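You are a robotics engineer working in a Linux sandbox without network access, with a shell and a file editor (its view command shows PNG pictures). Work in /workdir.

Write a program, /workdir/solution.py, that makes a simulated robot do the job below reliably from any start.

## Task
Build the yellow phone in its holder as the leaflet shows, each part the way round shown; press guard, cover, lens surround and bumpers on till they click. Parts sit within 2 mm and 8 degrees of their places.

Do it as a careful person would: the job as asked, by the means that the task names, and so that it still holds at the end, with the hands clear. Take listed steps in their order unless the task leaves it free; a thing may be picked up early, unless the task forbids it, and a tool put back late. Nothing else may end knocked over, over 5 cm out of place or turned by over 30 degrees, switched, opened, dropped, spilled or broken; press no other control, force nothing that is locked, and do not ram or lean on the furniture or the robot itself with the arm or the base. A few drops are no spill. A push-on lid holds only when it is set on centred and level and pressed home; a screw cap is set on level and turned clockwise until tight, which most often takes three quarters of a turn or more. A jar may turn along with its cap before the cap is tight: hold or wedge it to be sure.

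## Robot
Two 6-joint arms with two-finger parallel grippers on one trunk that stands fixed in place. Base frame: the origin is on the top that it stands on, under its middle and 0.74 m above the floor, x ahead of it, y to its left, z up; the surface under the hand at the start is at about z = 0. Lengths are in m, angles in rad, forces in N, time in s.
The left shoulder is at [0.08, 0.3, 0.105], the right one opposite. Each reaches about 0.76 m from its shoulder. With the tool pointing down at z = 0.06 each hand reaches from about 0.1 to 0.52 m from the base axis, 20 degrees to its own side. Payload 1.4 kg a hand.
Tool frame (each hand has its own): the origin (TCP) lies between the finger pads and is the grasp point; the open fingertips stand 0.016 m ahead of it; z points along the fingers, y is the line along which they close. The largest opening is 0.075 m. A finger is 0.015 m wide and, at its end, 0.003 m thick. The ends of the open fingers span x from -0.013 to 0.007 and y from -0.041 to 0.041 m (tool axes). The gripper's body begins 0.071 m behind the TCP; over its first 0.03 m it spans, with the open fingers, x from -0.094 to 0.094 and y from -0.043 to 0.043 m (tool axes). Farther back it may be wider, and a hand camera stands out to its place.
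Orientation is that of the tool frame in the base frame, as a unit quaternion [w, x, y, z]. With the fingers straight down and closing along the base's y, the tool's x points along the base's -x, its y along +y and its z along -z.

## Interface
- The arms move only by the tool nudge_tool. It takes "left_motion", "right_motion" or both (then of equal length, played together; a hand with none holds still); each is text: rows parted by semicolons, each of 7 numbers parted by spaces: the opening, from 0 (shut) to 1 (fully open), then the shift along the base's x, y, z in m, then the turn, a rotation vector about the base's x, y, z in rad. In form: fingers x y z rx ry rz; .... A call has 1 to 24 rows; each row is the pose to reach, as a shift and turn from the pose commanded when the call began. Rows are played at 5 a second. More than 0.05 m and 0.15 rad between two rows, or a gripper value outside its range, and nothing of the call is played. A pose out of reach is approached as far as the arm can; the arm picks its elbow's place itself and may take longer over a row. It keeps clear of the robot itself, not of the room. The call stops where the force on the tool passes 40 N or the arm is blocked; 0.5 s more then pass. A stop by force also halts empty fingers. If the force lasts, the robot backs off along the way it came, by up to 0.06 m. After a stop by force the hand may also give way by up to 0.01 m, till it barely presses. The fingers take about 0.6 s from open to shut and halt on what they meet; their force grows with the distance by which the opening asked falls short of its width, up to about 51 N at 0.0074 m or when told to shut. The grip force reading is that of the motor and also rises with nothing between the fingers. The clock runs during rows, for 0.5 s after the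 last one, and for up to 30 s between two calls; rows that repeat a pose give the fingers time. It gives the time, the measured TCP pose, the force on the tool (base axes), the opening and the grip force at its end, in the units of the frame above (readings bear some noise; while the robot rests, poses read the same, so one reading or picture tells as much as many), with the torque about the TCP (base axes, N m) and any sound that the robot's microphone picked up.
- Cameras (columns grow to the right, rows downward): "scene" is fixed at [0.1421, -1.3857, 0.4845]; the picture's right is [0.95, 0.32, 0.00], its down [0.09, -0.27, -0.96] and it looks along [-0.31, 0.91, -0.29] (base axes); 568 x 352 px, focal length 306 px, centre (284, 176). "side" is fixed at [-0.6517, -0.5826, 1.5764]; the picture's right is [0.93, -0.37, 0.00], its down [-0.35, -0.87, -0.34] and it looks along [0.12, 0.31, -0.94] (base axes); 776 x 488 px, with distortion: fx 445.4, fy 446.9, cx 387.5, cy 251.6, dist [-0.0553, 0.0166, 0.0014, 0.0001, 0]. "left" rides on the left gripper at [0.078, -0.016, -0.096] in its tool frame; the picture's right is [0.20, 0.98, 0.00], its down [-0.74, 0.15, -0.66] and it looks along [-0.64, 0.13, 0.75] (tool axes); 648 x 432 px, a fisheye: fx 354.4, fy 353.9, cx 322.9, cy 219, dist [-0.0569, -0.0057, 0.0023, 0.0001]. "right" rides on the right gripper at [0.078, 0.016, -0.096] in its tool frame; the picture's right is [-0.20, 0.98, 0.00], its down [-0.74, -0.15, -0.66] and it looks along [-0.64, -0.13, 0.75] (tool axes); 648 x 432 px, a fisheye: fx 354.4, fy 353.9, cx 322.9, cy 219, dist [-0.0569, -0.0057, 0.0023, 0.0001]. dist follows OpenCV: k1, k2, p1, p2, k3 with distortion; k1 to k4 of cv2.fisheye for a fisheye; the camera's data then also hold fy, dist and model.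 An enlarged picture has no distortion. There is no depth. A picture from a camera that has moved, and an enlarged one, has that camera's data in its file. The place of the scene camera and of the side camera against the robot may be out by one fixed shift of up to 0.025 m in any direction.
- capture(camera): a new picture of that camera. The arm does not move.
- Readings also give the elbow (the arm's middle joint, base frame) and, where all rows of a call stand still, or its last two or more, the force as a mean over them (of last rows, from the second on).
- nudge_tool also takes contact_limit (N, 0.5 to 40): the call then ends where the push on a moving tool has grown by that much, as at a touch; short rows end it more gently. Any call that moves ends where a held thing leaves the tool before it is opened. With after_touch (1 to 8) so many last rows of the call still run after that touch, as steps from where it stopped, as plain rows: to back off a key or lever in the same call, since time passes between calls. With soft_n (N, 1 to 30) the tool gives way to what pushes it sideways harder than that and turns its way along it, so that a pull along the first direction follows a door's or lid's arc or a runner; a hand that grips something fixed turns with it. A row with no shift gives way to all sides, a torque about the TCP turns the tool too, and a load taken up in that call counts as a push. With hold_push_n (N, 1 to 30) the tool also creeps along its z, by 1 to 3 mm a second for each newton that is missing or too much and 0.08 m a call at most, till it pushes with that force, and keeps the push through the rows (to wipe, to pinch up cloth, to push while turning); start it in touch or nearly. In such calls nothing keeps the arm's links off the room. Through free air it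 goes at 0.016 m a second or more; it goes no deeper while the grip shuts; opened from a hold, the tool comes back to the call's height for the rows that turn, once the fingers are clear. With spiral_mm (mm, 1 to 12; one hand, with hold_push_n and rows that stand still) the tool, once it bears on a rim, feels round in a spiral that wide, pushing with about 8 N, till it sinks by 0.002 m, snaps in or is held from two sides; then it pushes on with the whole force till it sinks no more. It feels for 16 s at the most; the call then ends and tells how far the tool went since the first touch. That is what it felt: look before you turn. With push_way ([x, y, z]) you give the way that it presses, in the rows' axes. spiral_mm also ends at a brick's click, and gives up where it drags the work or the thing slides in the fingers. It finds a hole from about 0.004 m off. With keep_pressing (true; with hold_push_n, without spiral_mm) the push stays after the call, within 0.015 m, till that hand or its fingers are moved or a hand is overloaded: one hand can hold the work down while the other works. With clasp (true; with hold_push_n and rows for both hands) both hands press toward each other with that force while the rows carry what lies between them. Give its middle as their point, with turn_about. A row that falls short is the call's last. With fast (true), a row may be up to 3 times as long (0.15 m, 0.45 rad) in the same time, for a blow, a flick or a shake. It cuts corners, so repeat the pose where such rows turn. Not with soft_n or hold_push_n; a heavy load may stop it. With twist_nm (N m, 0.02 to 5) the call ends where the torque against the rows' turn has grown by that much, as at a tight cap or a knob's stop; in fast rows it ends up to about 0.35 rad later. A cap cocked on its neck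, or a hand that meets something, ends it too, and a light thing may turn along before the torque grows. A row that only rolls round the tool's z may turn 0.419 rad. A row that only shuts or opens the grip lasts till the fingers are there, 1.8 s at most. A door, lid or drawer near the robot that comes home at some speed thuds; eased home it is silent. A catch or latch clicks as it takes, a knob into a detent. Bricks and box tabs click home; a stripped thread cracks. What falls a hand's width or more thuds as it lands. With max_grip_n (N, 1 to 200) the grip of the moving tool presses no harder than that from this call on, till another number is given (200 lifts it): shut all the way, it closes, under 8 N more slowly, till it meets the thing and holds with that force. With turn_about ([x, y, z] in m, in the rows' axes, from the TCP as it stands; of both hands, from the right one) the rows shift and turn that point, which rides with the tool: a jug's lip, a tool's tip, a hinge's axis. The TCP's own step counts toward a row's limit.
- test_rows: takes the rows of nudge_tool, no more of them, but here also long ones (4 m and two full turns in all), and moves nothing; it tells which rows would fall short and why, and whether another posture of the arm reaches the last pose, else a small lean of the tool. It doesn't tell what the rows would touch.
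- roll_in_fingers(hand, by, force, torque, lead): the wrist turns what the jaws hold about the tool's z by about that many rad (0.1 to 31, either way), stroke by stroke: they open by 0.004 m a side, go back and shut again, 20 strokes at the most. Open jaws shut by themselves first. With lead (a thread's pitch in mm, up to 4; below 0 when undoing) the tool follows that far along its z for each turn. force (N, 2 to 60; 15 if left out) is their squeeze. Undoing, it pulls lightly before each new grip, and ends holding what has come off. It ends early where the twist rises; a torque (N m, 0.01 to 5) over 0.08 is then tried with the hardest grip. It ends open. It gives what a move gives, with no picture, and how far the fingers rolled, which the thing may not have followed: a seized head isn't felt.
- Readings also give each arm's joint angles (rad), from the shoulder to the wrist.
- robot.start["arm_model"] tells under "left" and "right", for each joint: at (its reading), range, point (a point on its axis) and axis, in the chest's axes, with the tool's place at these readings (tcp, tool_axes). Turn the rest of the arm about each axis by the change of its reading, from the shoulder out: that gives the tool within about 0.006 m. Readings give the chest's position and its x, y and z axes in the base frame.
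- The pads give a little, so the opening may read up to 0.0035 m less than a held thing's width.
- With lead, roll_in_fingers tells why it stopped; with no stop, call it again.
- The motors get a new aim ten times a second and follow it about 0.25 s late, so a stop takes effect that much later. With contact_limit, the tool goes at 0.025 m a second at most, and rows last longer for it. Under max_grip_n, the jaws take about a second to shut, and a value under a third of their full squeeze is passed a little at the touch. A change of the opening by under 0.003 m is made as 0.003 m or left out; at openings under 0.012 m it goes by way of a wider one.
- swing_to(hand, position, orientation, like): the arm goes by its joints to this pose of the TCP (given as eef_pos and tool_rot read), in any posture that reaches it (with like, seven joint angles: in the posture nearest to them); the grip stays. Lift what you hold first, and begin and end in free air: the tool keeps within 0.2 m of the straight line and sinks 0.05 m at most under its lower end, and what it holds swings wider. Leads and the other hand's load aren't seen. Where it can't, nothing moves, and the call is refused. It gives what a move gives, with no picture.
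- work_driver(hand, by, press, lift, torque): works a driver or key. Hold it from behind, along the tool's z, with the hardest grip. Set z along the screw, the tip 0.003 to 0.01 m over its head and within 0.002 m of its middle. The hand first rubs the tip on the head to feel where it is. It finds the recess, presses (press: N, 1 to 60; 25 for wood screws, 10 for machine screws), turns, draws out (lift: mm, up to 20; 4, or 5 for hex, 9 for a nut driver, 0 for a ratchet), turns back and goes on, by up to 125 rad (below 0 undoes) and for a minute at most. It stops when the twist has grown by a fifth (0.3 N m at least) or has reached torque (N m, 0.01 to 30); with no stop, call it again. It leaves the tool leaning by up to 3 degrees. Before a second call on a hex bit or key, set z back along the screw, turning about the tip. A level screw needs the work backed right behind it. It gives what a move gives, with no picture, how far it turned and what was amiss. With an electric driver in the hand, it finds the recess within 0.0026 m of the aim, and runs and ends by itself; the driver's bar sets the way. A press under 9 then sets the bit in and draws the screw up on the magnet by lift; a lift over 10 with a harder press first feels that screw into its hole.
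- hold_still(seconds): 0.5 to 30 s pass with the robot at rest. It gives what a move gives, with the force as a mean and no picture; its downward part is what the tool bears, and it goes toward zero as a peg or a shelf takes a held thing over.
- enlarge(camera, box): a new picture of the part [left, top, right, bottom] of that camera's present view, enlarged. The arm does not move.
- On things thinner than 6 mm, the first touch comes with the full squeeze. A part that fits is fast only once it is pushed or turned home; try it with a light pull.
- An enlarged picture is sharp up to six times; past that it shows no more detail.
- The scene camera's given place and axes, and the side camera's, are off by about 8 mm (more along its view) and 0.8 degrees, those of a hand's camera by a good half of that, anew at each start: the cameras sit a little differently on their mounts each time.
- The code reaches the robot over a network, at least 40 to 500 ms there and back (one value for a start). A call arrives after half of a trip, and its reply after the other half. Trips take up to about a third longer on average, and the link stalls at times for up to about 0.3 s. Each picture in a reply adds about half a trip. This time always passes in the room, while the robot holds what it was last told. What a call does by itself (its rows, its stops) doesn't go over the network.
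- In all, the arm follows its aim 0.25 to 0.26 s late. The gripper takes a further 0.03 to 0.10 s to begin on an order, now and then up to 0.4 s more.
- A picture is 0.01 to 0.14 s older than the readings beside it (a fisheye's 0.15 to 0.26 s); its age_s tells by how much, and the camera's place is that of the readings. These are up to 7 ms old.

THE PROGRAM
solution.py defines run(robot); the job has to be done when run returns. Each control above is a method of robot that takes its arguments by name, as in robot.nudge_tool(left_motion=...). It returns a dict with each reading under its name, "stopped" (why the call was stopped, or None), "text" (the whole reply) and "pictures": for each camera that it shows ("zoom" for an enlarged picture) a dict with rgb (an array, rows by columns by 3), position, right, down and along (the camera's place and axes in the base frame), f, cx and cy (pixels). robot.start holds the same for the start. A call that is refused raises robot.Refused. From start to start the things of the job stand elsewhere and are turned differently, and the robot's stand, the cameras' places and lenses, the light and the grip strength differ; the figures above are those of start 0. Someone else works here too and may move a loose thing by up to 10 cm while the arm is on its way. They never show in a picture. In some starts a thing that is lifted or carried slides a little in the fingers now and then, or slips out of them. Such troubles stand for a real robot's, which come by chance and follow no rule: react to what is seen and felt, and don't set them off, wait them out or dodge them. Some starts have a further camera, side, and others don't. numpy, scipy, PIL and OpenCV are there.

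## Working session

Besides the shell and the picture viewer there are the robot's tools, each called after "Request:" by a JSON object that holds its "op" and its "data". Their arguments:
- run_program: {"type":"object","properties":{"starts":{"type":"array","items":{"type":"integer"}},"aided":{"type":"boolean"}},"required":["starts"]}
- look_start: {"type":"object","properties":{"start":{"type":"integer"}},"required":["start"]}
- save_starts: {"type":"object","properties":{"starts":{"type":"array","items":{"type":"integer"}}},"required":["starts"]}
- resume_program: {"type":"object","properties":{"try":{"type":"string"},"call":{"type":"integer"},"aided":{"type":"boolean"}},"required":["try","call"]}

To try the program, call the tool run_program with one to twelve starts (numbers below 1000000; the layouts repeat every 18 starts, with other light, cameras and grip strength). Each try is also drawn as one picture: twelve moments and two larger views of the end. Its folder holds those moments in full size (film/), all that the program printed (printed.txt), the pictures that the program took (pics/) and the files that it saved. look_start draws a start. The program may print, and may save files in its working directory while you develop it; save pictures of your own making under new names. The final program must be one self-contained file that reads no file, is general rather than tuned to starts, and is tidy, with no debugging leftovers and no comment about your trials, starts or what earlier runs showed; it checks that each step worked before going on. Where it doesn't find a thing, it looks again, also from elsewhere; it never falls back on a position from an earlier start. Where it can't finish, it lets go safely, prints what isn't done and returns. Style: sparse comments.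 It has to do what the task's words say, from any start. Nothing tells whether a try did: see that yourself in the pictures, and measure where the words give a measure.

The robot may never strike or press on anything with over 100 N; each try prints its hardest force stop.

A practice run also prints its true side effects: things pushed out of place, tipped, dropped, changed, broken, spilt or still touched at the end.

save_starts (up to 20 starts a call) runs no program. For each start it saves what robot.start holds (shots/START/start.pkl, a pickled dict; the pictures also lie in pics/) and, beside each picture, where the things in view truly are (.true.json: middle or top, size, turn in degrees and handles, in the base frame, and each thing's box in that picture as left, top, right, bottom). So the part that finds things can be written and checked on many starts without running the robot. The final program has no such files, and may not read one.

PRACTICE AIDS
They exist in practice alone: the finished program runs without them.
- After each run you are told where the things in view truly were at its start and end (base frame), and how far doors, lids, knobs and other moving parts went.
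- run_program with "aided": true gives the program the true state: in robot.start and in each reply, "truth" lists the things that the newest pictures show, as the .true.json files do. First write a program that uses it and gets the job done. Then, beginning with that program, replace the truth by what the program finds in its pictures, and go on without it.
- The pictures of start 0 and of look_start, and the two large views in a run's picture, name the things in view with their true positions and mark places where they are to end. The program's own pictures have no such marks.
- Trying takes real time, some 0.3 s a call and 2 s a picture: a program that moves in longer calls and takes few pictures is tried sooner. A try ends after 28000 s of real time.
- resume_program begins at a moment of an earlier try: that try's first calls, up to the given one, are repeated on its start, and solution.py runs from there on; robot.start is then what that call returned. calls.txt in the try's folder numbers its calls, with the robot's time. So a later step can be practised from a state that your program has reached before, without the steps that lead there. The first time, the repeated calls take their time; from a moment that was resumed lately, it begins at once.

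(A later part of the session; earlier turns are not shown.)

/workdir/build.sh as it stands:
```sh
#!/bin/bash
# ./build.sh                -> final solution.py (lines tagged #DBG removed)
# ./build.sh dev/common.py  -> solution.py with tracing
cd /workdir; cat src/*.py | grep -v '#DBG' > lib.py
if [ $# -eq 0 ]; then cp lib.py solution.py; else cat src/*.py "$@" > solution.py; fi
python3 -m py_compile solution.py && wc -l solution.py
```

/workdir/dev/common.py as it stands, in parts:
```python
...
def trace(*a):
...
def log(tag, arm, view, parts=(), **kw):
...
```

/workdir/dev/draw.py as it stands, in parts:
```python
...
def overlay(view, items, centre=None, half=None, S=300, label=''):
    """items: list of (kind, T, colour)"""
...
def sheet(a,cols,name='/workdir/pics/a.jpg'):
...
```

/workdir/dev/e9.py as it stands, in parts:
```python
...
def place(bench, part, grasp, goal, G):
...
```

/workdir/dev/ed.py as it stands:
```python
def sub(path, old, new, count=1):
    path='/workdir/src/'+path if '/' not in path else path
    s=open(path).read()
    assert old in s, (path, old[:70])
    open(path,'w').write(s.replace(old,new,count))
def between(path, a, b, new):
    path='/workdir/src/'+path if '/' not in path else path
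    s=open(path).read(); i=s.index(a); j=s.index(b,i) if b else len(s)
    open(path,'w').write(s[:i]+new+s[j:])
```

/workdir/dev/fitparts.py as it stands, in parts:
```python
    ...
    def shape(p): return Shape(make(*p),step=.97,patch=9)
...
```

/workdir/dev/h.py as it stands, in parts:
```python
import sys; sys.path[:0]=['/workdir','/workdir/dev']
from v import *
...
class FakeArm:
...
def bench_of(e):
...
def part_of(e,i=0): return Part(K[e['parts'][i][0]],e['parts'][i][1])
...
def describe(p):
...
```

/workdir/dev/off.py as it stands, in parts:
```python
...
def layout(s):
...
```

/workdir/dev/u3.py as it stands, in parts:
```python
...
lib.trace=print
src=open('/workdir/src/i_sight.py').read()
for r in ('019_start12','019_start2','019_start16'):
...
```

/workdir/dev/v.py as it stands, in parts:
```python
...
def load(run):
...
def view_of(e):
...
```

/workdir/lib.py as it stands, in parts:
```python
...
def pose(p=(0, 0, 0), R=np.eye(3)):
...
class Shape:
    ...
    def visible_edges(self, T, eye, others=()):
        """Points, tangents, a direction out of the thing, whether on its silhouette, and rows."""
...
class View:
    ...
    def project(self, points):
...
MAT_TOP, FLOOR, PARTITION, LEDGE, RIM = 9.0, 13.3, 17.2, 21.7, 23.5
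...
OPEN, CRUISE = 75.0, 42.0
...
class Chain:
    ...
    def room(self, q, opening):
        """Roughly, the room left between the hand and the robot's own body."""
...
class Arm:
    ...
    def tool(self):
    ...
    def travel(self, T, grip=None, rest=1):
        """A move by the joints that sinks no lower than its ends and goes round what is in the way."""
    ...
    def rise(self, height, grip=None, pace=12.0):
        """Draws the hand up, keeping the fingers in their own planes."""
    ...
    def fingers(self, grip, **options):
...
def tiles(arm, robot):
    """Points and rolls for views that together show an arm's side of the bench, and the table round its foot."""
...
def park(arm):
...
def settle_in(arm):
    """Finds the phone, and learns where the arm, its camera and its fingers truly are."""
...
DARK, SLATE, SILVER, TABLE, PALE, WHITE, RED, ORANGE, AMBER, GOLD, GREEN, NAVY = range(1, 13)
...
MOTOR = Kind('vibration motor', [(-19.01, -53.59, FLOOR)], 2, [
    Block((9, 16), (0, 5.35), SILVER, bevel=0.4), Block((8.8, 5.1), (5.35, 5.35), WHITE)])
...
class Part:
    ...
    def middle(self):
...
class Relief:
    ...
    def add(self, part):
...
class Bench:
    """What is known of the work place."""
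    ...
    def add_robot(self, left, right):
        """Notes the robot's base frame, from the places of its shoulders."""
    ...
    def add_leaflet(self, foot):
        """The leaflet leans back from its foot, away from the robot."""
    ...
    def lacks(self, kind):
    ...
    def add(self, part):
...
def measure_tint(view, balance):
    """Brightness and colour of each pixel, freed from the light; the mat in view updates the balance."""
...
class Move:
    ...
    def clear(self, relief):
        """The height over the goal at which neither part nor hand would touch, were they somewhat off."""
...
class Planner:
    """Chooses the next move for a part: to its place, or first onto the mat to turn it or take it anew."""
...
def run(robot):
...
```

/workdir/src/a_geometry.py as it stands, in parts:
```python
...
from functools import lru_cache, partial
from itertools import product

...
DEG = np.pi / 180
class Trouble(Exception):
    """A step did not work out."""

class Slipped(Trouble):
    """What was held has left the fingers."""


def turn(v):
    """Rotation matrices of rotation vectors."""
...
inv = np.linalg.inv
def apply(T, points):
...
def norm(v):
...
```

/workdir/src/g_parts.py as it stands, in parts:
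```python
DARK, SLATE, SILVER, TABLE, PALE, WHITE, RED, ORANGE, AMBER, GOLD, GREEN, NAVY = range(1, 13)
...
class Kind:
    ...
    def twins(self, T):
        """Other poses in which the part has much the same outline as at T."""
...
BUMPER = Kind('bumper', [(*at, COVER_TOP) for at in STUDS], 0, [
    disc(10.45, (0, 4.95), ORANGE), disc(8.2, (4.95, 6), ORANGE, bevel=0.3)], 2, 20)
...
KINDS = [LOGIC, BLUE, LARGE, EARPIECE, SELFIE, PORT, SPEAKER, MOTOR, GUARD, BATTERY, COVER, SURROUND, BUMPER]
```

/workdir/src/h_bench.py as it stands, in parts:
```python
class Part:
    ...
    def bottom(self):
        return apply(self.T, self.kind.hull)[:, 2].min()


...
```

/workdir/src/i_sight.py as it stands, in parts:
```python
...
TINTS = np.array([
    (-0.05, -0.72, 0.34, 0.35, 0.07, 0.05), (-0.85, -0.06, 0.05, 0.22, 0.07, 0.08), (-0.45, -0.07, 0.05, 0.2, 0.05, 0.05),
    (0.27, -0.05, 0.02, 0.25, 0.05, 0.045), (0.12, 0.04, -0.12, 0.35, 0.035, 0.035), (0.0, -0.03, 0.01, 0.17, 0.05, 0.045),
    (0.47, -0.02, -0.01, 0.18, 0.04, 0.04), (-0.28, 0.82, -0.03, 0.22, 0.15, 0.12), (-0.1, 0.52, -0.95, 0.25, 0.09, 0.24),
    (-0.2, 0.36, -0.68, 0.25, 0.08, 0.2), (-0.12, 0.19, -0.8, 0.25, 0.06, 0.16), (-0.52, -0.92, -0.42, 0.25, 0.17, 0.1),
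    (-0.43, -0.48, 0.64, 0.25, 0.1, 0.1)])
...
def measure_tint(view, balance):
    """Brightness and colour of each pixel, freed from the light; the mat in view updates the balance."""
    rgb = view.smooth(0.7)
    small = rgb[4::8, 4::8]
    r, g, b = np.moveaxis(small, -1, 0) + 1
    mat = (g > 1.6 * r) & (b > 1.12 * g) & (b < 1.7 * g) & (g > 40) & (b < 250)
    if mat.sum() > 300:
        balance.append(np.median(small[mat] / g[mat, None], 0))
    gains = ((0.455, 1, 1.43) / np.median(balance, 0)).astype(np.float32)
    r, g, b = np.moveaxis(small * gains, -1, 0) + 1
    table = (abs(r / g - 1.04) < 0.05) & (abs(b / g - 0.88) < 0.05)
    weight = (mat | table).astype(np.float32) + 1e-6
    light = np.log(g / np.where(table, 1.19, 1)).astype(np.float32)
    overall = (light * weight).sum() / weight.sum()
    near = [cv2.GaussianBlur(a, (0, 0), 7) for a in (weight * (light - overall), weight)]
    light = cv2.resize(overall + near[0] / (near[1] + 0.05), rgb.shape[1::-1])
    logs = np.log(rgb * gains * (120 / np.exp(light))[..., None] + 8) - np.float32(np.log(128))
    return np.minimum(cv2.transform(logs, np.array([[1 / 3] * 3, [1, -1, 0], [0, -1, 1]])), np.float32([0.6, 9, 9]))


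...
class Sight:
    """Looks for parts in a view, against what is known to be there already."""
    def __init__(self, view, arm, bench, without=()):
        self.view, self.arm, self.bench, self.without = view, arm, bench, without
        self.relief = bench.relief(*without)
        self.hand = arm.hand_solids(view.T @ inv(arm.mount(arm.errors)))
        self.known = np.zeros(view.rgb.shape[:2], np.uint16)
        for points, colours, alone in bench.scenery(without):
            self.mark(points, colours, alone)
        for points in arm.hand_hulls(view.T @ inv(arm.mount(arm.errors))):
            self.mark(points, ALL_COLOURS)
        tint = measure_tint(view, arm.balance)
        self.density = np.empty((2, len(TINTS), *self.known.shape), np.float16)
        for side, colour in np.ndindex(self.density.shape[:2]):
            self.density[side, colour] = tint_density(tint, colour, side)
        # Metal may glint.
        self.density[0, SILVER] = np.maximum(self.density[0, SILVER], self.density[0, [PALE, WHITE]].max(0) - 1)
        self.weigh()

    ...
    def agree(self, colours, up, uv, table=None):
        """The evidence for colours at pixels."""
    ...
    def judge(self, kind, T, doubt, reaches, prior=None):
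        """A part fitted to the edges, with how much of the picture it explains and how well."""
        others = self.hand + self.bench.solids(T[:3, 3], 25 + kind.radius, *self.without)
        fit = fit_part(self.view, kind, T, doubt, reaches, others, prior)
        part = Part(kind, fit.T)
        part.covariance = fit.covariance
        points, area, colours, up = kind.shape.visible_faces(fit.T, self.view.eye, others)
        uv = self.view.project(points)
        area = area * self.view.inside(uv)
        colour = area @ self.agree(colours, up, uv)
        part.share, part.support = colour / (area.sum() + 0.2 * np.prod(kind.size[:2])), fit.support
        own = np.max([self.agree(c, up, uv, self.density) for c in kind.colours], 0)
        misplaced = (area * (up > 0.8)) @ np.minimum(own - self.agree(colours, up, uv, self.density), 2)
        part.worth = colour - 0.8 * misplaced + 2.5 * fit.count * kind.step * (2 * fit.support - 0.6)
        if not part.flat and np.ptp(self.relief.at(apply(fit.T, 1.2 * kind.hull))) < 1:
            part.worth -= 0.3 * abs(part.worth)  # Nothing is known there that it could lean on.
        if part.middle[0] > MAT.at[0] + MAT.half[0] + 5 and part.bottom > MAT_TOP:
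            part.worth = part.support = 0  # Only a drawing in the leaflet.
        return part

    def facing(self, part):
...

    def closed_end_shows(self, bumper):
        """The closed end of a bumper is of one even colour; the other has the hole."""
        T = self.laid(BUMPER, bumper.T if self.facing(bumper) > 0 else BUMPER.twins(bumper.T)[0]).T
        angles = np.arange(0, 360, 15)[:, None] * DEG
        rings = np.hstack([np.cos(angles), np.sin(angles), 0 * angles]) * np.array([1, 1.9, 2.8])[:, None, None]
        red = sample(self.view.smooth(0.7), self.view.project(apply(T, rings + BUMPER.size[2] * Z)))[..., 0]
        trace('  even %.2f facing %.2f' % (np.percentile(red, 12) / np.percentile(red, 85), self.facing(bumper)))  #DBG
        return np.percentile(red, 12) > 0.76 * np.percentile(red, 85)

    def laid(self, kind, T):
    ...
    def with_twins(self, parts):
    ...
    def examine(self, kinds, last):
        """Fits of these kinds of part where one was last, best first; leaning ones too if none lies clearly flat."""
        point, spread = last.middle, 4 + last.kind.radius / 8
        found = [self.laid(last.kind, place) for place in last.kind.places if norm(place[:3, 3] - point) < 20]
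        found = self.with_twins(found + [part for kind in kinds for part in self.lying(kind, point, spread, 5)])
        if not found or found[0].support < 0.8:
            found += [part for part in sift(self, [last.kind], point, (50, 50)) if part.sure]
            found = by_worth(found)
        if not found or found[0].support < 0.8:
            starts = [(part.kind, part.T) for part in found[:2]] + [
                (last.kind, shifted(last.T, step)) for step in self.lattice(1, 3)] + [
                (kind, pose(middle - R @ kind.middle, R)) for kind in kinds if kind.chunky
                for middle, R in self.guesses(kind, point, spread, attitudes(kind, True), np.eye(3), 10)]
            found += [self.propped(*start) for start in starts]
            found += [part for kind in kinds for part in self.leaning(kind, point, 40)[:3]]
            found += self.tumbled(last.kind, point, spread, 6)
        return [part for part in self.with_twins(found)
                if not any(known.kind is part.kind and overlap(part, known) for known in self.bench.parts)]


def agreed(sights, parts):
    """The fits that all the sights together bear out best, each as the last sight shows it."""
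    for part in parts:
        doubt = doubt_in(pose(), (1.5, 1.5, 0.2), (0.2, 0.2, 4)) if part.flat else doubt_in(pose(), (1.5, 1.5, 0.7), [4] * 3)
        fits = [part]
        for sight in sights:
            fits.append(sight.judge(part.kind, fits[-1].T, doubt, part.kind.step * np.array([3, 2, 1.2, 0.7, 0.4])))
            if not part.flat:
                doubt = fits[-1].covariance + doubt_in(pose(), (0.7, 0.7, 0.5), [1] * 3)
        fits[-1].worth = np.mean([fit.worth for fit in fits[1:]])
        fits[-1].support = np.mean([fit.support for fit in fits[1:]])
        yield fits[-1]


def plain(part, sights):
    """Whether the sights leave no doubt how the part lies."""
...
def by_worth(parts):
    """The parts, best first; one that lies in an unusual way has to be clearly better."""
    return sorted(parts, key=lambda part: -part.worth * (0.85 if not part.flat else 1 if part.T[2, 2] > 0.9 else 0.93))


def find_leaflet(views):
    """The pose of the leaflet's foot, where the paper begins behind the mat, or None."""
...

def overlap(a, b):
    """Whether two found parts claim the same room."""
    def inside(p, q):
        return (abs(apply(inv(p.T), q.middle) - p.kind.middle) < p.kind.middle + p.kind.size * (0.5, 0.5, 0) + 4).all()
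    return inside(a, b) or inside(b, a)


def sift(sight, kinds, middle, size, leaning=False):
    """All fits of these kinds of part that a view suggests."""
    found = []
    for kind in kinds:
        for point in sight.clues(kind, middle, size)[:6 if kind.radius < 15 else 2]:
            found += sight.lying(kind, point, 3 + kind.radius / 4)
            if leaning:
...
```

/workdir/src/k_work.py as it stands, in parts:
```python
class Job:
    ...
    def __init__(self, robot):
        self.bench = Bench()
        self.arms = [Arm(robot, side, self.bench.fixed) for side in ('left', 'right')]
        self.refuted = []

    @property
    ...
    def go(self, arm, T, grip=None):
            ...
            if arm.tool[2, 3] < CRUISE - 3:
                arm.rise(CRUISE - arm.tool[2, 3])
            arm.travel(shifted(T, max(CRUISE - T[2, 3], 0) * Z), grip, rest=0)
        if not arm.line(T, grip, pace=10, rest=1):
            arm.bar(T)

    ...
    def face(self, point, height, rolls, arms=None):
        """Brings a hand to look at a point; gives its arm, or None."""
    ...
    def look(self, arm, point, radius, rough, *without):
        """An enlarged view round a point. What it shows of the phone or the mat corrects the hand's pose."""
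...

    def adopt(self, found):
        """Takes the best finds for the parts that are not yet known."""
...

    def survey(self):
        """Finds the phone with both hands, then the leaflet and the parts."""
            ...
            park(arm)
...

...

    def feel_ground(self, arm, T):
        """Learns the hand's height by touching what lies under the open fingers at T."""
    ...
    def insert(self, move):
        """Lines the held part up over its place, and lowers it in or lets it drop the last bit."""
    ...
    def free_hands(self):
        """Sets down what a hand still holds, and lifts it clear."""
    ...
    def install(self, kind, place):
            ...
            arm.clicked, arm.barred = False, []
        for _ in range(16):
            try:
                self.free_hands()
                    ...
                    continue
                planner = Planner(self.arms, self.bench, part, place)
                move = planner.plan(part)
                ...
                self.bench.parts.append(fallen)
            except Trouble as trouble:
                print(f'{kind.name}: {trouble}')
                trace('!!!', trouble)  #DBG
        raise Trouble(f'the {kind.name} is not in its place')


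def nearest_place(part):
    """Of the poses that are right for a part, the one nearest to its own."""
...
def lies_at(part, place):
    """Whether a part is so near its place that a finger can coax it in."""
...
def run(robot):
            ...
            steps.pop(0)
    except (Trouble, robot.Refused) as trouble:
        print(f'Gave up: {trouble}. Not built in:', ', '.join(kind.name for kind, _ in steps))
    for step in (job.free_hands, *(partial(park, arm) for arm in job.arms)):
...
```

View /workdir/pics/a.jpg

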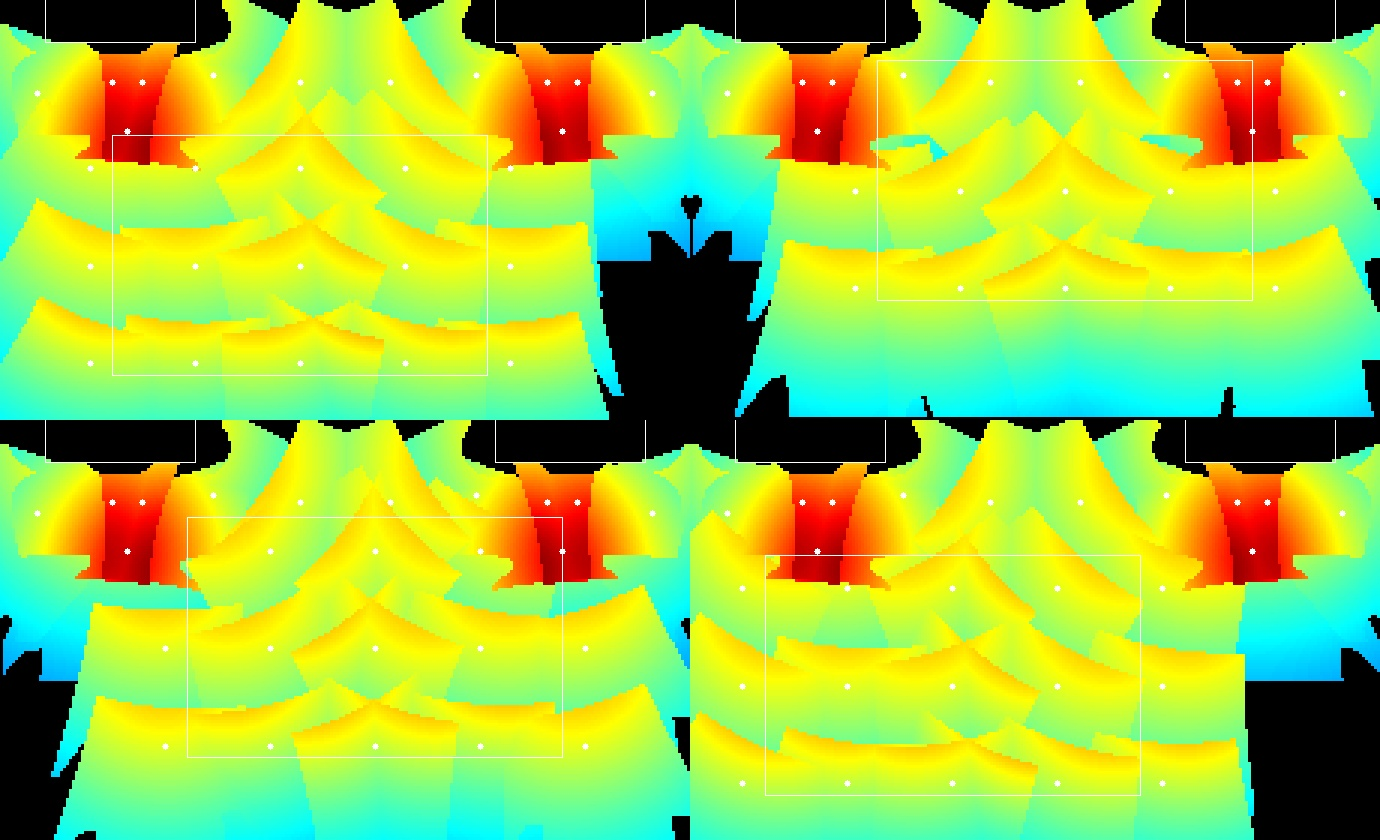

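```bash
cd /workdir && cat > /tmp/e2.py <<'E'
import sys; sys.path.insert(0,'/workdir/dev')
from ed import *
W='k_work.py'
sub(W,'''                arm.rise(CRUISE - arm.tool[2, 3])
            arm.travel(''','''                arm.rise(CRUISE - arm.tool[2, 3])
            if grip is not None and grip < arm.grip:
                arm.fingers(grip)
            arm.travel(''')
between(W,'    def adopt(self','    def feel_ground','''    def scan(self, point, roll, arms=None):
        """A view from high up of what lies round a point, with its arm; or None."""
        rolls = (roll, 0.7 * roll, 0) if roll else (0, 1.3, -1.3)
        if arm := self.face(point, 150, rolls, arms):
            view = self.look(arm, point, 110, True)
            log('tile', arm, view, P=point)  #DBG
            return view, arm
        return None

    def survey(self):
        """Finds the phone with both hands, then the leaflet and the parts."""
        for arm, other in zip(self.arms, self.arms[::-1]):
            park(other)
            settle_in(arm)
        self.bench.add_robot(*(arm.shoulder for arm in self.arms))
        scans = []
        for arm in self.arms[::-1]:
            for point, roll in tiles(arm, self.bench.robot):
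                if not any(norm(point - seen) < 1 for _, _, seen in scans) and (scan := self.scan(point, roll, [arm])):
                    scans.append((*scan, point))
        foot = find_leaflet([view for view, _, _ in scans])
        trace('leaflet', foot is not None and foot[:2, 3])  #DBG
        if foot is not None:
            self.bench.add_leaflet(foot)
        for thorough in (False, True):
            kinds = [kind for kind in KINDS if self.bench.lacks(kind)]
            for part in by_worth(part for view, arm, point in scans if kinds
                                 for part in sift(Sight(view, arm, self.bench), kinds, point, (340, 340), thorough)):
                if (thorough or part.sure) and self.bench.has_room_for(part):
                    self.bench.add(part)
                    trace('  adopt', describe(part))  #DBG

    def leads(self, kind, near, shift):
        """Likely finds of a part, first round a point and then all over the bench; the doubtful ones last."""
        near = np.r_[near[:2], MAT_TOP]
        around = [(near, 0)] + [(near + turn(Z * a * DEG) @ X * 60, roll)
                                for a, roll in ((0, 1.3), (90, -1.3), (180, 1.3), (270, -1.3))]
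        everywhere = sorted((tile for arm in self.arms for tile in tiles(arm, self.bench.robot)),
                            key=lambda tile: norm(tile[0] - near))
        doubtful = []
        for stops in (around, everywhere):
            for point, roll in stops:
                if scan := self.scan(point + shift, roll):
                    found = by_worth(sift(Sight(*scan, self.bench), [kind], point + shift, (340, 340), True))
                    trace('  leads', [describe(part) for part in found[:3]])  #DBG
                    doubtful += found
                    yield from (part for part in found if part.sure)
            fresh = (part for part in by_worth(doubtful) if self.bench.has_room_for(part, self.refuted))
            yield from islice(fresh, 2 if stops is around else 5)

    def search(self, kind, near):
        for shift in (0 * X, 30 * X + 45 * Y, 30 * X - 45 * Y):
            for lead in self.leads(kind, near, shift):
                if self.bench.has_room_for(lead, self.refuted) and (part := self.inspect(lead)):
                    return part
            self.refuted.clear()
            # It may have been taken for another part.
            for other in list(self.bench.parts):
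                if other in self.bench.parts and not other.seated and self.bench.lacks(kind) and mistakable(kind, other.kind):
                    self.inspect(other)
            if not self.bench.lacks(kind):
                raise Trouble(f'the {kind.name} was taken for another part')
        raise Lost(f'the {kind.name} was not found')

    def inspect(self, part):
        """Has a close look at a part, from more sides if in doubt. Gives it as it truly lies, or None."""
        kind, point = part.kind, part.middle
        self.bench.parts = [known for known in self.bench.parts if known is not part]
        rivals = [other for other in KINDS if mistakable(kind, other) and (
            self.bench.lacks(other) or any(known.kind is other and not known.sure for known in self.bench.parts))]
        sights, guesses, best = [], [], None
        for rolls in ((0, 0.7, -0.7), (1.3, 1.8, 0.7), (-1.3, -1.8, -0.7)):
            if arm := self.face(point, 55, rolls):
                sights.append(Sight(self.look(arm, point, max(60, kind.radius + 20), True), arm, self.bench))
                guesses += sights[-1].examine(rivals, part)[:6]
                best = next(iter(by_worth(agreed(sights, guesses) if sights[1:] else guesses)), None)
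                trace('  inspect', describe(best))  #DBG
                log('inspect', arm, sights[-1].view, parts=[best])  #DBG
                if plain(best, sights) if best and best.worth > 0 else sights[1:]:
                    break
        if best and best.kind is BUMPER:
            sight = max(sights, key=lambda sight: abs(sight.facing(best)))
            if sight.closed_end_shows(best) != (sight.facing(best) > 0):
                best.T = sights[-1].laid(BUMPER, BUMPER.twins(best.T)[0]).T
        # Whether a part is in its place can be felt later, so there its outline is proof enough.
        if best and best.support > 0.4 and (best.share > min(0, 0.7 - best.support) or (
                best.support > 0.45 and lies_at(best, nearest_place(best)) and not self.bench.refutes(best, self.refuted))):
            if not self.bench.lacks(best.kind):
                self.bench.parts.remove(min((known for known in self.bench.parts if known.kind is best.kind and not known.seated),
                                            key=lambda known: known.worth))
            self.bench.add(best)
            if best.kind is kind:
                return best
        self.refuted.append(part)
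        return None

''')
sub(W,"and not self.bench.refutes(best, self.refuted))):","and not best.among(self.refuted))):")
sub(W,"self.bench.has_room_for(part, self.refuted))","self.is_new(part))")
sub(W,"self.bench.has_room_for(lead, self.refuted)","self.is_new(lead)")
sub(W,"self.bench.has_room_for(part):","self.is_new(part):")
sub(W,'''    def survey(self):''','''    def is_new(self, part):
        return self.bench.lacks(part.kind) and not part.among(self.refuted) and not any(
            part.overlaps(other) for other in self.bench.parts)

    def survey(self):''')
between(W,'''        for _ in range(16):
            try:''','''                planner = Planner(''','''        for _ in range(24):
            try:
                self.free_hands()
                loose = [part for part in self.bench.parts if part.kind is kind and not part.seated]
                part = min(loose, key=lambda part: norm(part.middle - place[:3, 3]), default=None)
                near = part.middle if part else near
                part = part and self.inspect(part) or self.search(kind, near)
''')
sub(W,'''            except Trouble as trouble:
                print(f'{kind.name}: {trouble}')
                trace('!!!', trouble)  #DBG
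        raise Trouble(f'the {kind.name} is not in its place')''','''            except (Trouble, self.refusal) as trouble:
                print(f'{kind.name}: {trouble}')
                trace('!!!', trouble)  #DBG
        raise Lost(f'the {kind.name} is not in its place')''')
sub(W,'''        self.refuted = []
''','''        self.refuted, self.refusal = [], robot.Refused
''')
sub(W,'''    except (Trouble, robot.Refused) as trouble:
        print(f'Gave up''','''    except (Trouble, Lost, robot.Refused) as trouble:
        print(f'Gave up''')
sub(W,'def nearest_place(part):','''def mistakable(kind, other):
    return 0.6 < other.radius / kind.radius < 1.6


def nearest_place(part):''')
sub('a_geometry.py','''class Slipped(Trouble):''','''class Lost(Exception):
    """Nothing more is left to try."""


class Slipped(Trouble):''')
sub('a_geometry.py','import product','import islice, product')
S='i_sight.py'
between(S,'def overlap(a, b):','def sift(','')
sub(S,'''        return [part for part in self.with_twins(found)
                if not any(known.kind is part.kind and overlap(part, known) for known in self.bench.parts)]''',
'''        return [part for part in self.with_twins(found) if not part.among(self.bench.parts)]''')
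open('/workdir/src/g_parts.py','a').write('''
    def overlaps(self, other):
        """Whether two found parts claim the same room."""
        return any((abs(apply(inv(p.T), q.middle) - p.kind.middle) < p.kind.middle + p.kind.size * (0.5, 0.5, 0) + 4).all()
                   for p, q in ((self, other), (other, self)))

    def among(self, parts):
        return any(other.kind is self.kind and self.overlaps(other) for other in parts)
''')
sub(S,'''        fits[-1].support = np.mean([fit.support for fit in fits[1:]])
''','''        fits[-1].support = np.mean([fit.support for fit in fits[1:]])
        fits[-1].share = max(fit.share for fit in fits[1:])
''')
sub(S,'''    return np.minimum(cv2.transform(logs, np.array([[1 / 3] * 3, [1, -1, 0], [0, -1, 1]])), np.float32([0.6, 9, 9]))
''','''    tint = np.minimum(cv2.transform(logs, np.array([[1 / 3] * 3, [1, -1, 0], [0, -1, 1]])), np.float32([0.6, 9, 9]))
    tint[rgb.min(-1) > 243] = TINTS[WHITE, :3]
    return tint
''')
sub(S,'''    return sorted(parts, key=lambda part: -part.worth * (0.85 if not part.flat else 1 if part.T[2, 2] > 0.9 else 0.93))''',
'''    def odds(part):
        if part.kind.radius > 25 and part.T[2, 2] < 0:
            return 0.5
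        return 0.85 if not part.flat else 1 if part.T[2, 2] > 0.9 else 0.93
    return sorted(parts, key=lambda part: -min(part.worth * odds(part), part.worth))''')
E
python3 /tmp/e2.py && ./build.sh && grep -n "overlap(" src/*.py dev/h.py dev/v.py; python3 /tmp/t2.py; cat > /tmp/t5.py <<'E'
import sys; sys.path[:0]=['/workdir','/workdir/dev']
from h import *
for s in (108,109,112,115,116,118,121,125,128,135):
    L=load('033_start%d'%s); print(s, np.round([100*(view_of(e).rgb.min(-1)>243).mean() for e in L[:30:2]],1))
E
python3 /tmp/t5.py
```

```text
Sorry: IndentationError: unexpected indent (solution.py, line 964)Traceback (most recent call last):
  File "/tmp/t2.py", line 2, in <module>
    from h import *
  File "/workdir/dev/h.py", line 2, in <module>
    from v import *
  File "/workdir/dev/v.py", line 4, in <module>
    from lib import *
  File "/workdir/lib.py", line 964
    def overlaps(self, other):
IndentationError: unexpected indent
Traceback (most recent call last):
  File "/tmp/t5.py", line 2, in <module>
    from h import *
  File "/workdir/dev/h.py", line 2, in <module>
    from v import *
  File "/workdir/dev/v.py", line 4, in <module>
    from lib import *
  File "/workdir/lib.py", line 964
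    def overlaps(self, other):
IndentationError: unexpected indent
```

```bash
cd /workdir && python3 - <<'E'
import sys; sys.path.insert(0,'/workdir/dev')
from ed import *
s=open('src/g_parts.py').read(); i=s.index('\n    def overlaps'); add=s[i:]; open('src/g_parts.py','w').write(s[:i])
sub('h_bench.py','''        return apply(self.T, self.kind.hull)[:, 2].min()
''','''        return apply(self.T, self.kind.hull)[:, 2].min()
'''+add)
E
./build.sh && grep -n "overlap(" src/*.py dev/h.py dev/v.py; python3 /tmp/t2.py; python3 /tmp/t5.py
```

```text
2197 solution.py
156 0.6s ['cover [38.3 11.6 25.6] t162 y177 w-215 sh0.26 su0.62', 'cover [41.3  9.9 22.2] t162 y-1 w-355 sh0.26 su0.50']
157 0.6s ['cover [42.8 16.3 24.2] t18 y-2 w1836 sh0.39 su0.48', 'cover [42.8 15.3 24.1] t18 y179 w1201 sh0.38 su0.48']
158 0.6s ['cover [42.3 14.6 24.6] t17 y1 w2543 sh0.40 su0.50', 'cover [43.5 16.2 21. ] t161 y179 w2327 sh0.44 su0.52']
159 0.6s ['cover [39.9 14.9 27. ] t20 y1 w1725 sh0.27 su0.67', 'cover [43.2 13.6 23.6] t20 y179 w1251 sh0.28 su0.60']
160 0.0s []
161 0.6s ['cover [44.1 16.6 23.6] t19 y0 w3659 sh0.44 su0.69', 'cover [44.1 20.5 22.2] t159 y-1 w1965 sh0.38 su0.74']
110 0.7s ['vibrati [-182.7  141.7    7. ] t132 y124 w135 sh0.41 su0.81', 'vibrati [-182.7  141.7    7. ] t48 y124 w110 sh0.25 su0.71', 'vibrati [-182.3  141.     7.3] t131 y122 w106 sh0.44 su0.68']
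236 0.8s ['vibrati [-182.7  141.7    7.2] t132 y123 w93 sh0.18 su0.75', 'vibrati [-182.7  141.7    7.2] t48 y123 w70 sh0.00 su0.67', 'vibrati [-182.5  141.1    3.3] t11 y124 w54 sh0.15 su0.61']
237 0.7s ['vibrati [-181.7  141.4    2.7] t0 y127 w196 sh0.55 su0.64', 'vibrati [-181.7  141.4    2.7] t0 y127 w195 sh0.56 su0.63', 'vibrati [-181.7  141.5    2.6] t5 y126 w195 sh0.56 su0.79']
238 0.7s ['vibrati [-182.1  141.3    2.6] t0 y128 w127 sh0.66 su0.58', 'vibrati [-181.8  141.3    2.7] t7 y127 w132 sh0.67 su0.70', 'vibrati [-181.8  141.4    2.8] t5 y126 w130 sh0.70 su0.68']
108 [0.1 0.  0.1 1.9 0.4 0.7 0.  0.7 0.  0.  0.2 0.  0.  0.  0.1]
109 [0. 0. 0. 0. 0. 0. 0. 0. 0. 0. 0. 0. 0. 0. 0.]
112 [0. 0. 0. 0. 0. 0. 0. 0. 0. 0. 0. 0. 0. 0. 0.]
115 [0. 0. 0. 0. 0. 0. 0. 0. 0. 0. 0. 0. 0. 0. 0.]
116 [0. 0. 0. 0. 0. 0. 0. 0. 0. 0. 0. 0. 0. 0. 0.]
118 [0. 0. 0. 0. 0. 0. 0. 0. 0. 0. 0. 0. 0. 0. 0.]
121 [0. 0. 0. 0. 0. 0. 0. 0. 0. 0. 0. 0. 0. 0. 0.]
125 [0.6 0.  0.3 0.1 0.  0.4 0.  0.  0.  0.  0.  0.  0.  0.  0. ]
128 [0.  0.1 0.  0.  0.  0.  0.  0.  0.  0.  0.  0.  0.  0.  0. ]
135 [0.5 0.  0.  0.  0.1 0.  0.1 0.  0.  0.  0.  0.  0.  0.  0. ]
```

```bash
cd /workdir && cat > /tmp/t6.py <<'E'
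import sys; sys.path[:0]=['/workdir','/workdir/dev']
from h import *
L=load('033_start125'); ims=[]
for i in (110,236):
    e=L[i]; s=Sight(view_of(e),FakeArm(e),bench_of(e)); t=time.time()
    T=pose((-181.8,141.4,0),turn(Z*124*DEG))
    f=s.examine([MOTOR],Part(MOTOR,T)); fl=s.laid(MOTOR,T)
    print(i,[describe(p) for p in f[:1]],describe(fl))
    for p in (None,f[0],fl): ims.append(overlay(s.view,[(p.kind,p.T,(0,255,0))] if p else [],fl.middle,16,400,str(i)))
    uv=s.view.project(apply(fl.T,[(0,y,5.35) for y in (-6,-4,0,4,6)])).round().astype(int); tint=measure_tint(s.view,[e['balance']]*3)
    for u,v in uv: print(s.view.rgb[v,u],tint[v,u],s.evidence[0,[SILVER,WHITE],v,u])
sheet(ims,3)
E
python3 /tmp/t6.py
```

```text
110 ['vibrati [-182.7  141.7    7. ] t132 y124 w135 sh0.41 su0.81'] vibrati [-181.5  141.5    2.7] t0 y124 w81 sh0.49 su0.53
[234 248 255] [ 0.52  0.01 -0.05] [0.52 0.86]
[238 251 254] [ 0.52  0.01 -0.06] [0.13 0.46]
[238 248 254] [ 0.5   0.02 -0.05] [0.28 0.61]
[253 254 253] [ 0.47 -0.02 -0.01] [1. 1.]
[255 255 255] [ 0.47 -0.02 -0.01] [1. 1.]
236 ['vibrati [-182.7  141.7    7.2] t132 y123 w93 sh0.18 su0.75'] vibrati [-181.5  141.5    2.7] t0 y124 w16 sh0.20 su0.48
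[223 234 238] [ 0.53  0.01 -0.06] [0.31 0.65]
[226 236 239] [ 0.53  0.02 -0.06] [0.11 0.44]
[219 230 235] [ 0.49  0.01 -0.05] [0.45 0.78]
[238 241 240] [ 0.52  0.05 -0.08] [-0.62 -0.29]
[241 241 240] [ 0.51  0.06 -0.08] [-0.69 -0.35]
```

View /workdir/pics/a.jpg

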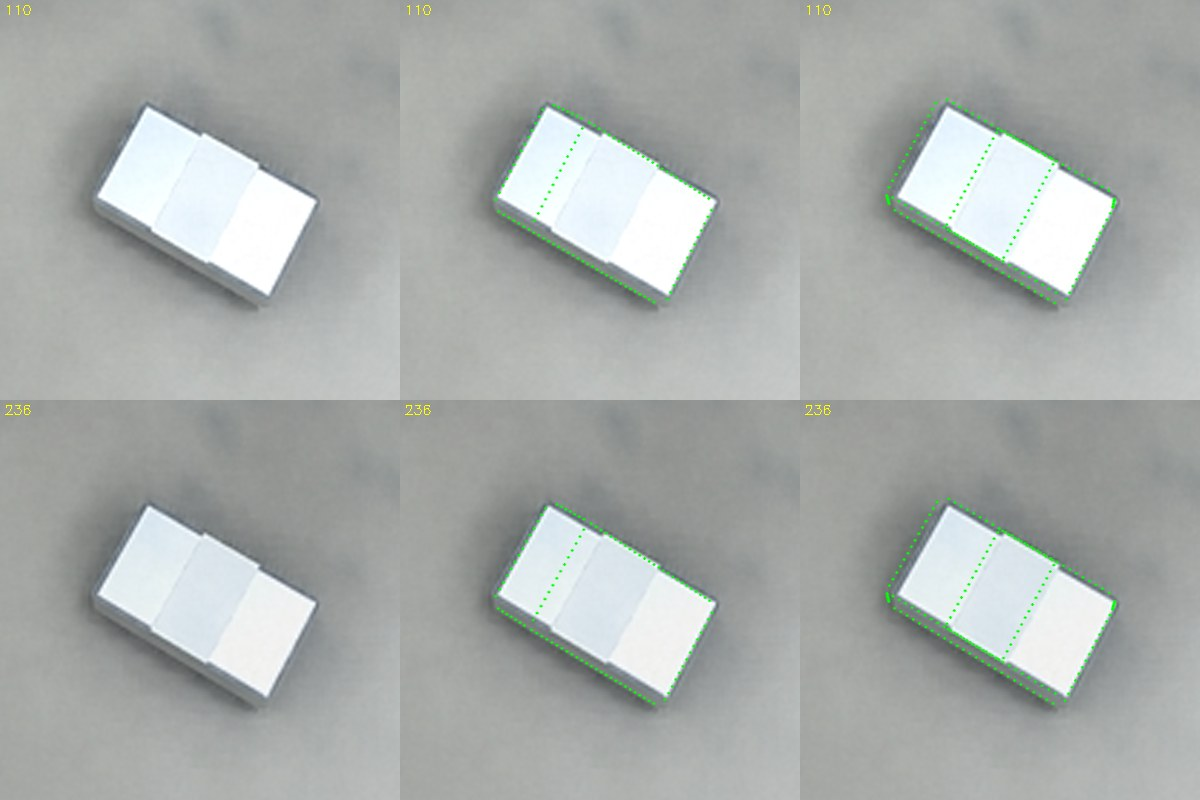

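```bash
cd /workdir && python3 - <<'E'
import sys; sys.path.insert(0,'/workdir/dev')
from ed import *
S='i_sight.py'
sub(S,'''    tint = np.minimum(cv2.transform(logs, np.array([[1 / 3] * 3, [1, -1, 0], [0, -1, 1]])), np.float32([0.6, 9, 9]))
    tint[rgb.min(-1) > 243] = TINTS[WHITE, :3]
    return tint
''','''    return np.minimum(cv2.transform(logs, np.array([[1 / 3] * 3, [1, -1, 0], [0, -1, 1]])), np.float32([0.6, 9, 9]))
''')
sub(S,'''        # Metal may glint.
''','''        # Metal may glint, the table does not.
        self.density[:, TABLE] -= 30 * np.maximum(tint[..., 0] - 0.42, 0)
''')
sub(S,'''            part.worth -= 0.3 * abs(part.worth)  # Nothing''','''            part.worth -= 0.6 * abs(part.worth)  # Nothing''')
E
./build.sh; python3 /tmp/t2.py | tail -4; cat > dev/t35.py <<'E'
import sys; sys.path[:0]=['/workdir','/workdir/dev']
from h import *
from multiprocessing import Pool
import off
def one(run):
    s=int(run.split('start')[1]); tb,arms,F=off.layout(s%18)
    f=open(glob.glob('runs/'+run+'*')[0]+'/log.pkl','rb'); L=[]
    while True:
        e=pickle.load(f)
        if e['tag']!='tile': break
        L.append(e)
    b=Bench(); b.robot=tb.robot; b.leaflet=e['leaflet']; out=[]
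    for thorough in (False,True):
        kinds=[k for k in KINDS if b.lacks(k)]
        for p in by_worth(p for e in L if kinds for p in sift(Sight(view_of(e),FakeArm(e),b),kinds,e['P'],(340,340),thorough)):
            if (thorough or p.sure) and b.lacks(p.kind) and not any(p.overlaps(o) for o in b.parts):
                b.add(p); d=min([norm(q.middle-p.middle) for q in tb.parts if q.kind is p.kind],default=99)
                if d>6 or thorough: out.append('%s%s d%.0f'%('T ' if thorough else '',describe(p),d))
    return run,[k.name for k in KINDS if b.lacks(k)],out
if __name__=='__main__':
    for r in Pool(5).map(one,sys.argv[1:]): print(*r)
E
nproc; time python3 dev/t35.py $(ls runs | grep 033_start | grep -v '\.')
```

```text
2196 solution.py
110 0.8s ['vibrati [-181.5  141.5    2.7] t0 y124 w79 sh0.46 su0.53', 'vibrati [-181.5  141.5    2.7] t0 y124 w79 sh0.46 su0.53', 'vibrati [-182.4  141.     3.1] t10 y123 w57 sh0.46 su0.65']
236 0.8s ['vibrati [-181.5  141.5    2.6] t0 y124 w80 sh0.56 su0.49', 'vibrati [-181.5  141.5    2.7] t0 y124 w77 sh0.56 su0.48', 'vibrati [-182.5  141.1    3.3] t11 y124 w58 sh0.53 su0.62']
237 0.8s ['vibrati [-181.7  141.4    2.7] t0 y127 w222 sh0.70 su0.64', 'vibrati [-181.7  141.4    2.7] t0 y127 w221 sh0.72 su0.63', 'vibrati [-181.9  141.7    2.7] t180 y123 w125 sh0.66 su0.56']
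238 0.8s ['vibrati [-182.1  141.3    2.6] t0 y127 w95 sh0.39 su0.61', 'vibrati [-181.8  141.3    2.7] t7 y127 w58 sh0.40 su0.70', 'vibrati [-181.8  141.4    2.8] t5 y126 w53 sh0.39 su0.68']
2
033_start108 [] ['bumper [-203.2 -180.6    3. ] t180 y14 w276 sh0.72 su1.00 d85']
033_start109 [] ['earpiec [-40.1 160.2  11.8] t0 y23 w320 sh0.49 su0.84 d99', 'vibrati [-91.1 -45.7  11.7] t0 y134 w251 sh0.51 su0.68 d99', 'bumper [-109.    60.3   12. ] t180 y-9 w220 sh0.51 su0.94 d99', 'bumper [-163.4 -213.9    3. ] t0 y0 w158 sh0.69 su0.59 d99', 'T logic b [ 80.1 135.   17.5] t0 y-0 w1788 sh0.65 su0.72 d0', 'T bumper [-121.4 -210.6   12. ] t0 y-17 w145 sh0.54 su0.62 d99', 'T bumper [  69.4 -407.8    5.1] t90 y-106 w63 sh0.47 su0.35 d99']
033_start112 [] ['vibrati [-129.7  103.1   11.7] t0 y110 w260 sh0.64 su0.66 d99', 'bumper [-223.8  -20.2    3. ] t0 y14 w240 sh0.63 su0.78 d99', 'bumper [-164.5 -272.2    3. ] t180 y-4 w235 sh0.71 su0.92 d99', 'bumper [-174.2 -244.4    3. ] t180 y12 w178 sh0.71 su0.75 d99', 'T logic b [ 80.5 134.9  17.5] t0 y-0 w1355 sh0.47 su0.73 d0', 'T bumper [ -91.4 -133.5   12. ] t0 y9 w136 sh0.48 su0.61 d99']
033_start115 [] ['blue ca [136.9 119.   12.9] t0 y-9 w283 sh0.66 su0.73 d99', 'bumper [-163.4 -168.1    3. ] t0 y-9 w252 sh0.55 su0.83 d110', 'T logic b [ 80.1 135.   17.5] t0 y-0 w1313 sh0.63 su0.65 d0']
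033_start116 [] ['earpiec [-163.4    3.2    2.8] t0 y107 w411 sh0.73 su0.89 d99', 'vibrati [-135.9  -54.8   11.7] t0 y34 w327 sh0.63 su0.85 d99', 'bumper [-142.4 -292.     3. ] t180 y9 w275 sh0.71 su1.00 d99', 'bumper [-80.3  24.2  12. ] t180 y-5 w262 sh0.58 su1.00 d99', 'bumper [-116.9 -124.    12. ] t0 y14 w230 sh0.46 su0.81 d99', 'bumper [-113.7 -153.4   12. ] t0 y-14 w213 sh0.39 su0.80 d99', 'T logic b [ 80.1 135.   17.5] t0 y-0 w1370 sh0.66 su0.66 d0']
033_start118 [] ['logic b [ 84.8 129.9  10.5] t0 y-1 w1256 sh0.60 su0.63 d10', 'vibrati [-119.4  198.4   11.7] t0 y137 w451 sh0.69 su0.97 d99', 'earpiec [-51.  114.4  11.8] t0 y36 w330 sh0.63 su0.77 d99', 'bumper [-115.2 -179.9   12. ] t0 y4 w191 sh0.61 su0.70 d99', 'bumper [-134.   121.9   12. ] t180 y0 w204 sh0.56 su0.87 d99', 'T bumper [-134.6 -128.1   12. ] t0 y-0 w131 sh0.61 su0.56 d99', 'T bumper [  87.  -393.8    5.2] t90 y60 w54 sh0.34 su0.41 d99']
033_start121 [] ['earpiec [-199.6   75.9    2.7] t0 y38 w388 sh0.69 su0.83 d99', 'bumper [-161.1 -155.4    3. ] t180 y-4 w243 sh0.56 su0.96 d79']
033_start125 [] ['large c [133.1 102.1  12.7] t0 y60 w501 sh0.57 su0.89 d99', 'earpiec [-158.7  -18.8    2.7] t0 y151 w449 sh0.70 su0.91 d99', 'bumper [-163.8   83.1    3. ] t0 y5 w249 sh0.67 su0.79 d352', 'bumper [-161.  -224.8    3. ] t0 y6 w225 sh0.68 su0.74 d61', 'bumper [-180.4 -304.     3. ] t0 y-0 w192 sh0.60 su0.71 d76', 'T logic b [ 80.1 135.2  17.5] t0 y0 w1572 sh0.66 su0.72 d0', 'T bumper [-114.8 -264.4    2.5] t179 y115 w267 sh0.67 su0.99 d1', 'T vibrati [-154.9  -82.4    8.6] t95 y56 w182 sh0.67 su0.54 d99']
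033_start128 [] ['earpiec [-135.3  155.3   11.8] t0 y87 w351 sh0.49 su0.85 d99', 'vibrati [-137.5   51.    11.7] t0 y107 w282 sh0.48 su0.78 d99', 'bumper [-148.9 -124.1   12. ] t0 y-5 w258 sh0.53 su0.83 d68', 'T logic b [ 80.  135.1  17.5] t0 y-0 w1703 sh0.65 su0.72 d0', 'T bumper [ -82.1 -133.    11.4] t179 y-34 w157 sh0.55 su0.74 d1']
033_start135 [] ['vibrati [-121.9  176.2   11.7] t0 y55 w325 sh0.47 su0.92 d99', 'selfie  [113.6 285.    3. ] t0 y105 w304 sh0.77 su0.77 d99', 'bumper [-242.7 -256.3    3. ] t0 y-14 w233 sh0.68 su0.79 d137', 'bumper [-162.1  -95.9    3. ] t180 y12 w213 sh0.67 su0.87 d158']
real	4m27.925s
user	8m7.295s
sys	0m3.310s
```

```bash
cd /workdir && python3 - <<'E'
import sys; sys.path.insert(0,'/workdir/dev')
from ed import *
S='i_sight.py'
sub(S,'''    def closed_end_shows(self''','''    def spill(self, part):
        """The share of the outline beyond which the part's colour goes on, as it does on a cloth."""
        points, _, outward, rim, _ = part.kind.shape.visible_edges(part.T, self.view.eye, self.hand)
        beyond = self.view.project(points[rim] + 3.5 * outward[rim])
        return (self.agree(part.kind.body.colour, 1, beyond) > 0.3).sum() / (rim.sum() + 1)

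    def closed_end_shows(self''')
E
./build.sh; cat > /tmp/t7.py <<'E'
import sys; sys.path[:0]=['/workdir','/workdir/dev']
from h import *
from multiprocessing import Pool
def one(run):
    out=[]
    for i,e in enumerate(load(run)):
        if e['tag']=='inspect' and e['parts']:
            s=Sight(view_of(e),FakeArm(e),bench_of(e)); p=part_of(e); v=s.spill(p)
            if v>0.08 or abs(p.middle[1])>370: out.append('%d %s %s %.2f'%(i,p.kind.name[:5],p.middle.round(),v))
    return run,out
for r in Pool(2).map(one,sys.argv[1:]): print(*r)
E
time python3 /tmp/t7.py $(ls runs | grep 033_start | grep -v '\.')
```

```text
2202 solution.py
033_start108 ['23 logic [ 80. 135.  17.] 0.13', '83 port  [  -5. -170.   18.] 0.08', '151 cover [110.   0.  18.] 0.08', '156 cover [ 1.  2. 30.] 0.33']
033_start109 ['18 logic [ 80. 135.  17.] 0.11', '73 port  [  -5. -170.   18.] 0.08', '133 cover [110.   0.  18.] 0.14', '173 bumpe [  51. -403.    4.] 0.00', '174 bumpe [  63. -402.    4.] 0.00', '175 bumpe [  64. -401.    4.] 0.00', '195 bumpe [  74. -382.    4.] 0.00', '196 bumpe [  73. -382.    4.] 0.00', '197 bumpe [  73. -382.    4.] 0.00']
033_start112 ['21 logic [ 80. 135.  17.] 0.10', '75 port  [  -5. -170.   18.] 0.08']
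033_start115 ['23 logic [ 80. 135.  17.] 0.11', '24 logic [ 80. 135.  17.] 0.09']
033_start116 ['20 logic [ 80. 135.  18.] 0.11', '71 port  [  -5. -170.   18.] 0.09', '122 cover [110.   0.  19.] 0.10']
033_start118 ['18 logic [ 80. 135.  18.] 0.11', '79 port  [  -5. -170.   18.] 0.08']
033_start121 ['23 logic [ 80. 135.  17.] 0.12', '82 port  [  -5. -170.   18.] 0.08', '143 cover [110.  -0.  19.] 0.08']
033_start125 ['23 logic [ 80. 135.  17.] 0.11', '88 port  [  -5. -170.   18.] 0.09']
033_start128 ['23 logic [ 80. 135.  17.] 0.13', '95 port  [  -5. -170.   18.] 0.08']
033_start135 ['23 logic [ 80. 135.  17.] 0.12', '138 cover [110.   0.  19.] 0.09']
real	0m23.003s
user	0m41.756s
sys	0m1.922s
```

```bash
cd /workdir && python3 dev/v.py 033_start109 3 400 173:40 175:40 195:40 196:40 10 12; grep -n -B1 "pic 17[345] \|pic 19[567] " runs/033_start109*/trace.txt | cut -c1-150
```

```text
1500-  inspect bumper [  50.7 -403.     4.5] t135 y-139 w36 sh0.37 su0.37
1501:  [pic 173 inspect]
--
1505-  inspect bumper [  62.9 -401.7    4.3] t141 y-133 w35 sh0.64 su0.02
1506:  [pic 174 inspect]
--
1510-  inspect bumper [  64.3 -400.8    3.9] t41 y179 w35 sh0.47 su0.05
1511:  [pic 175 inspect]
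--
1594-  inspect bumper [  73.7 -382.     4.1] t135 y-150 w34 sh0.44 su0.21
1595:  [pic 195 inspect]
--
1599-  inspect bumper [  73.4 -382.     4.2] t135 y-150 w26 sh0.26 su0.12
1600:  [pic 196 inspect]
--
1604-  inspect bumper [  73.1 -382.     4.2] t135 y-150 w18 sh0.04 su0.09
1605:  [pic 197 inspect]
```

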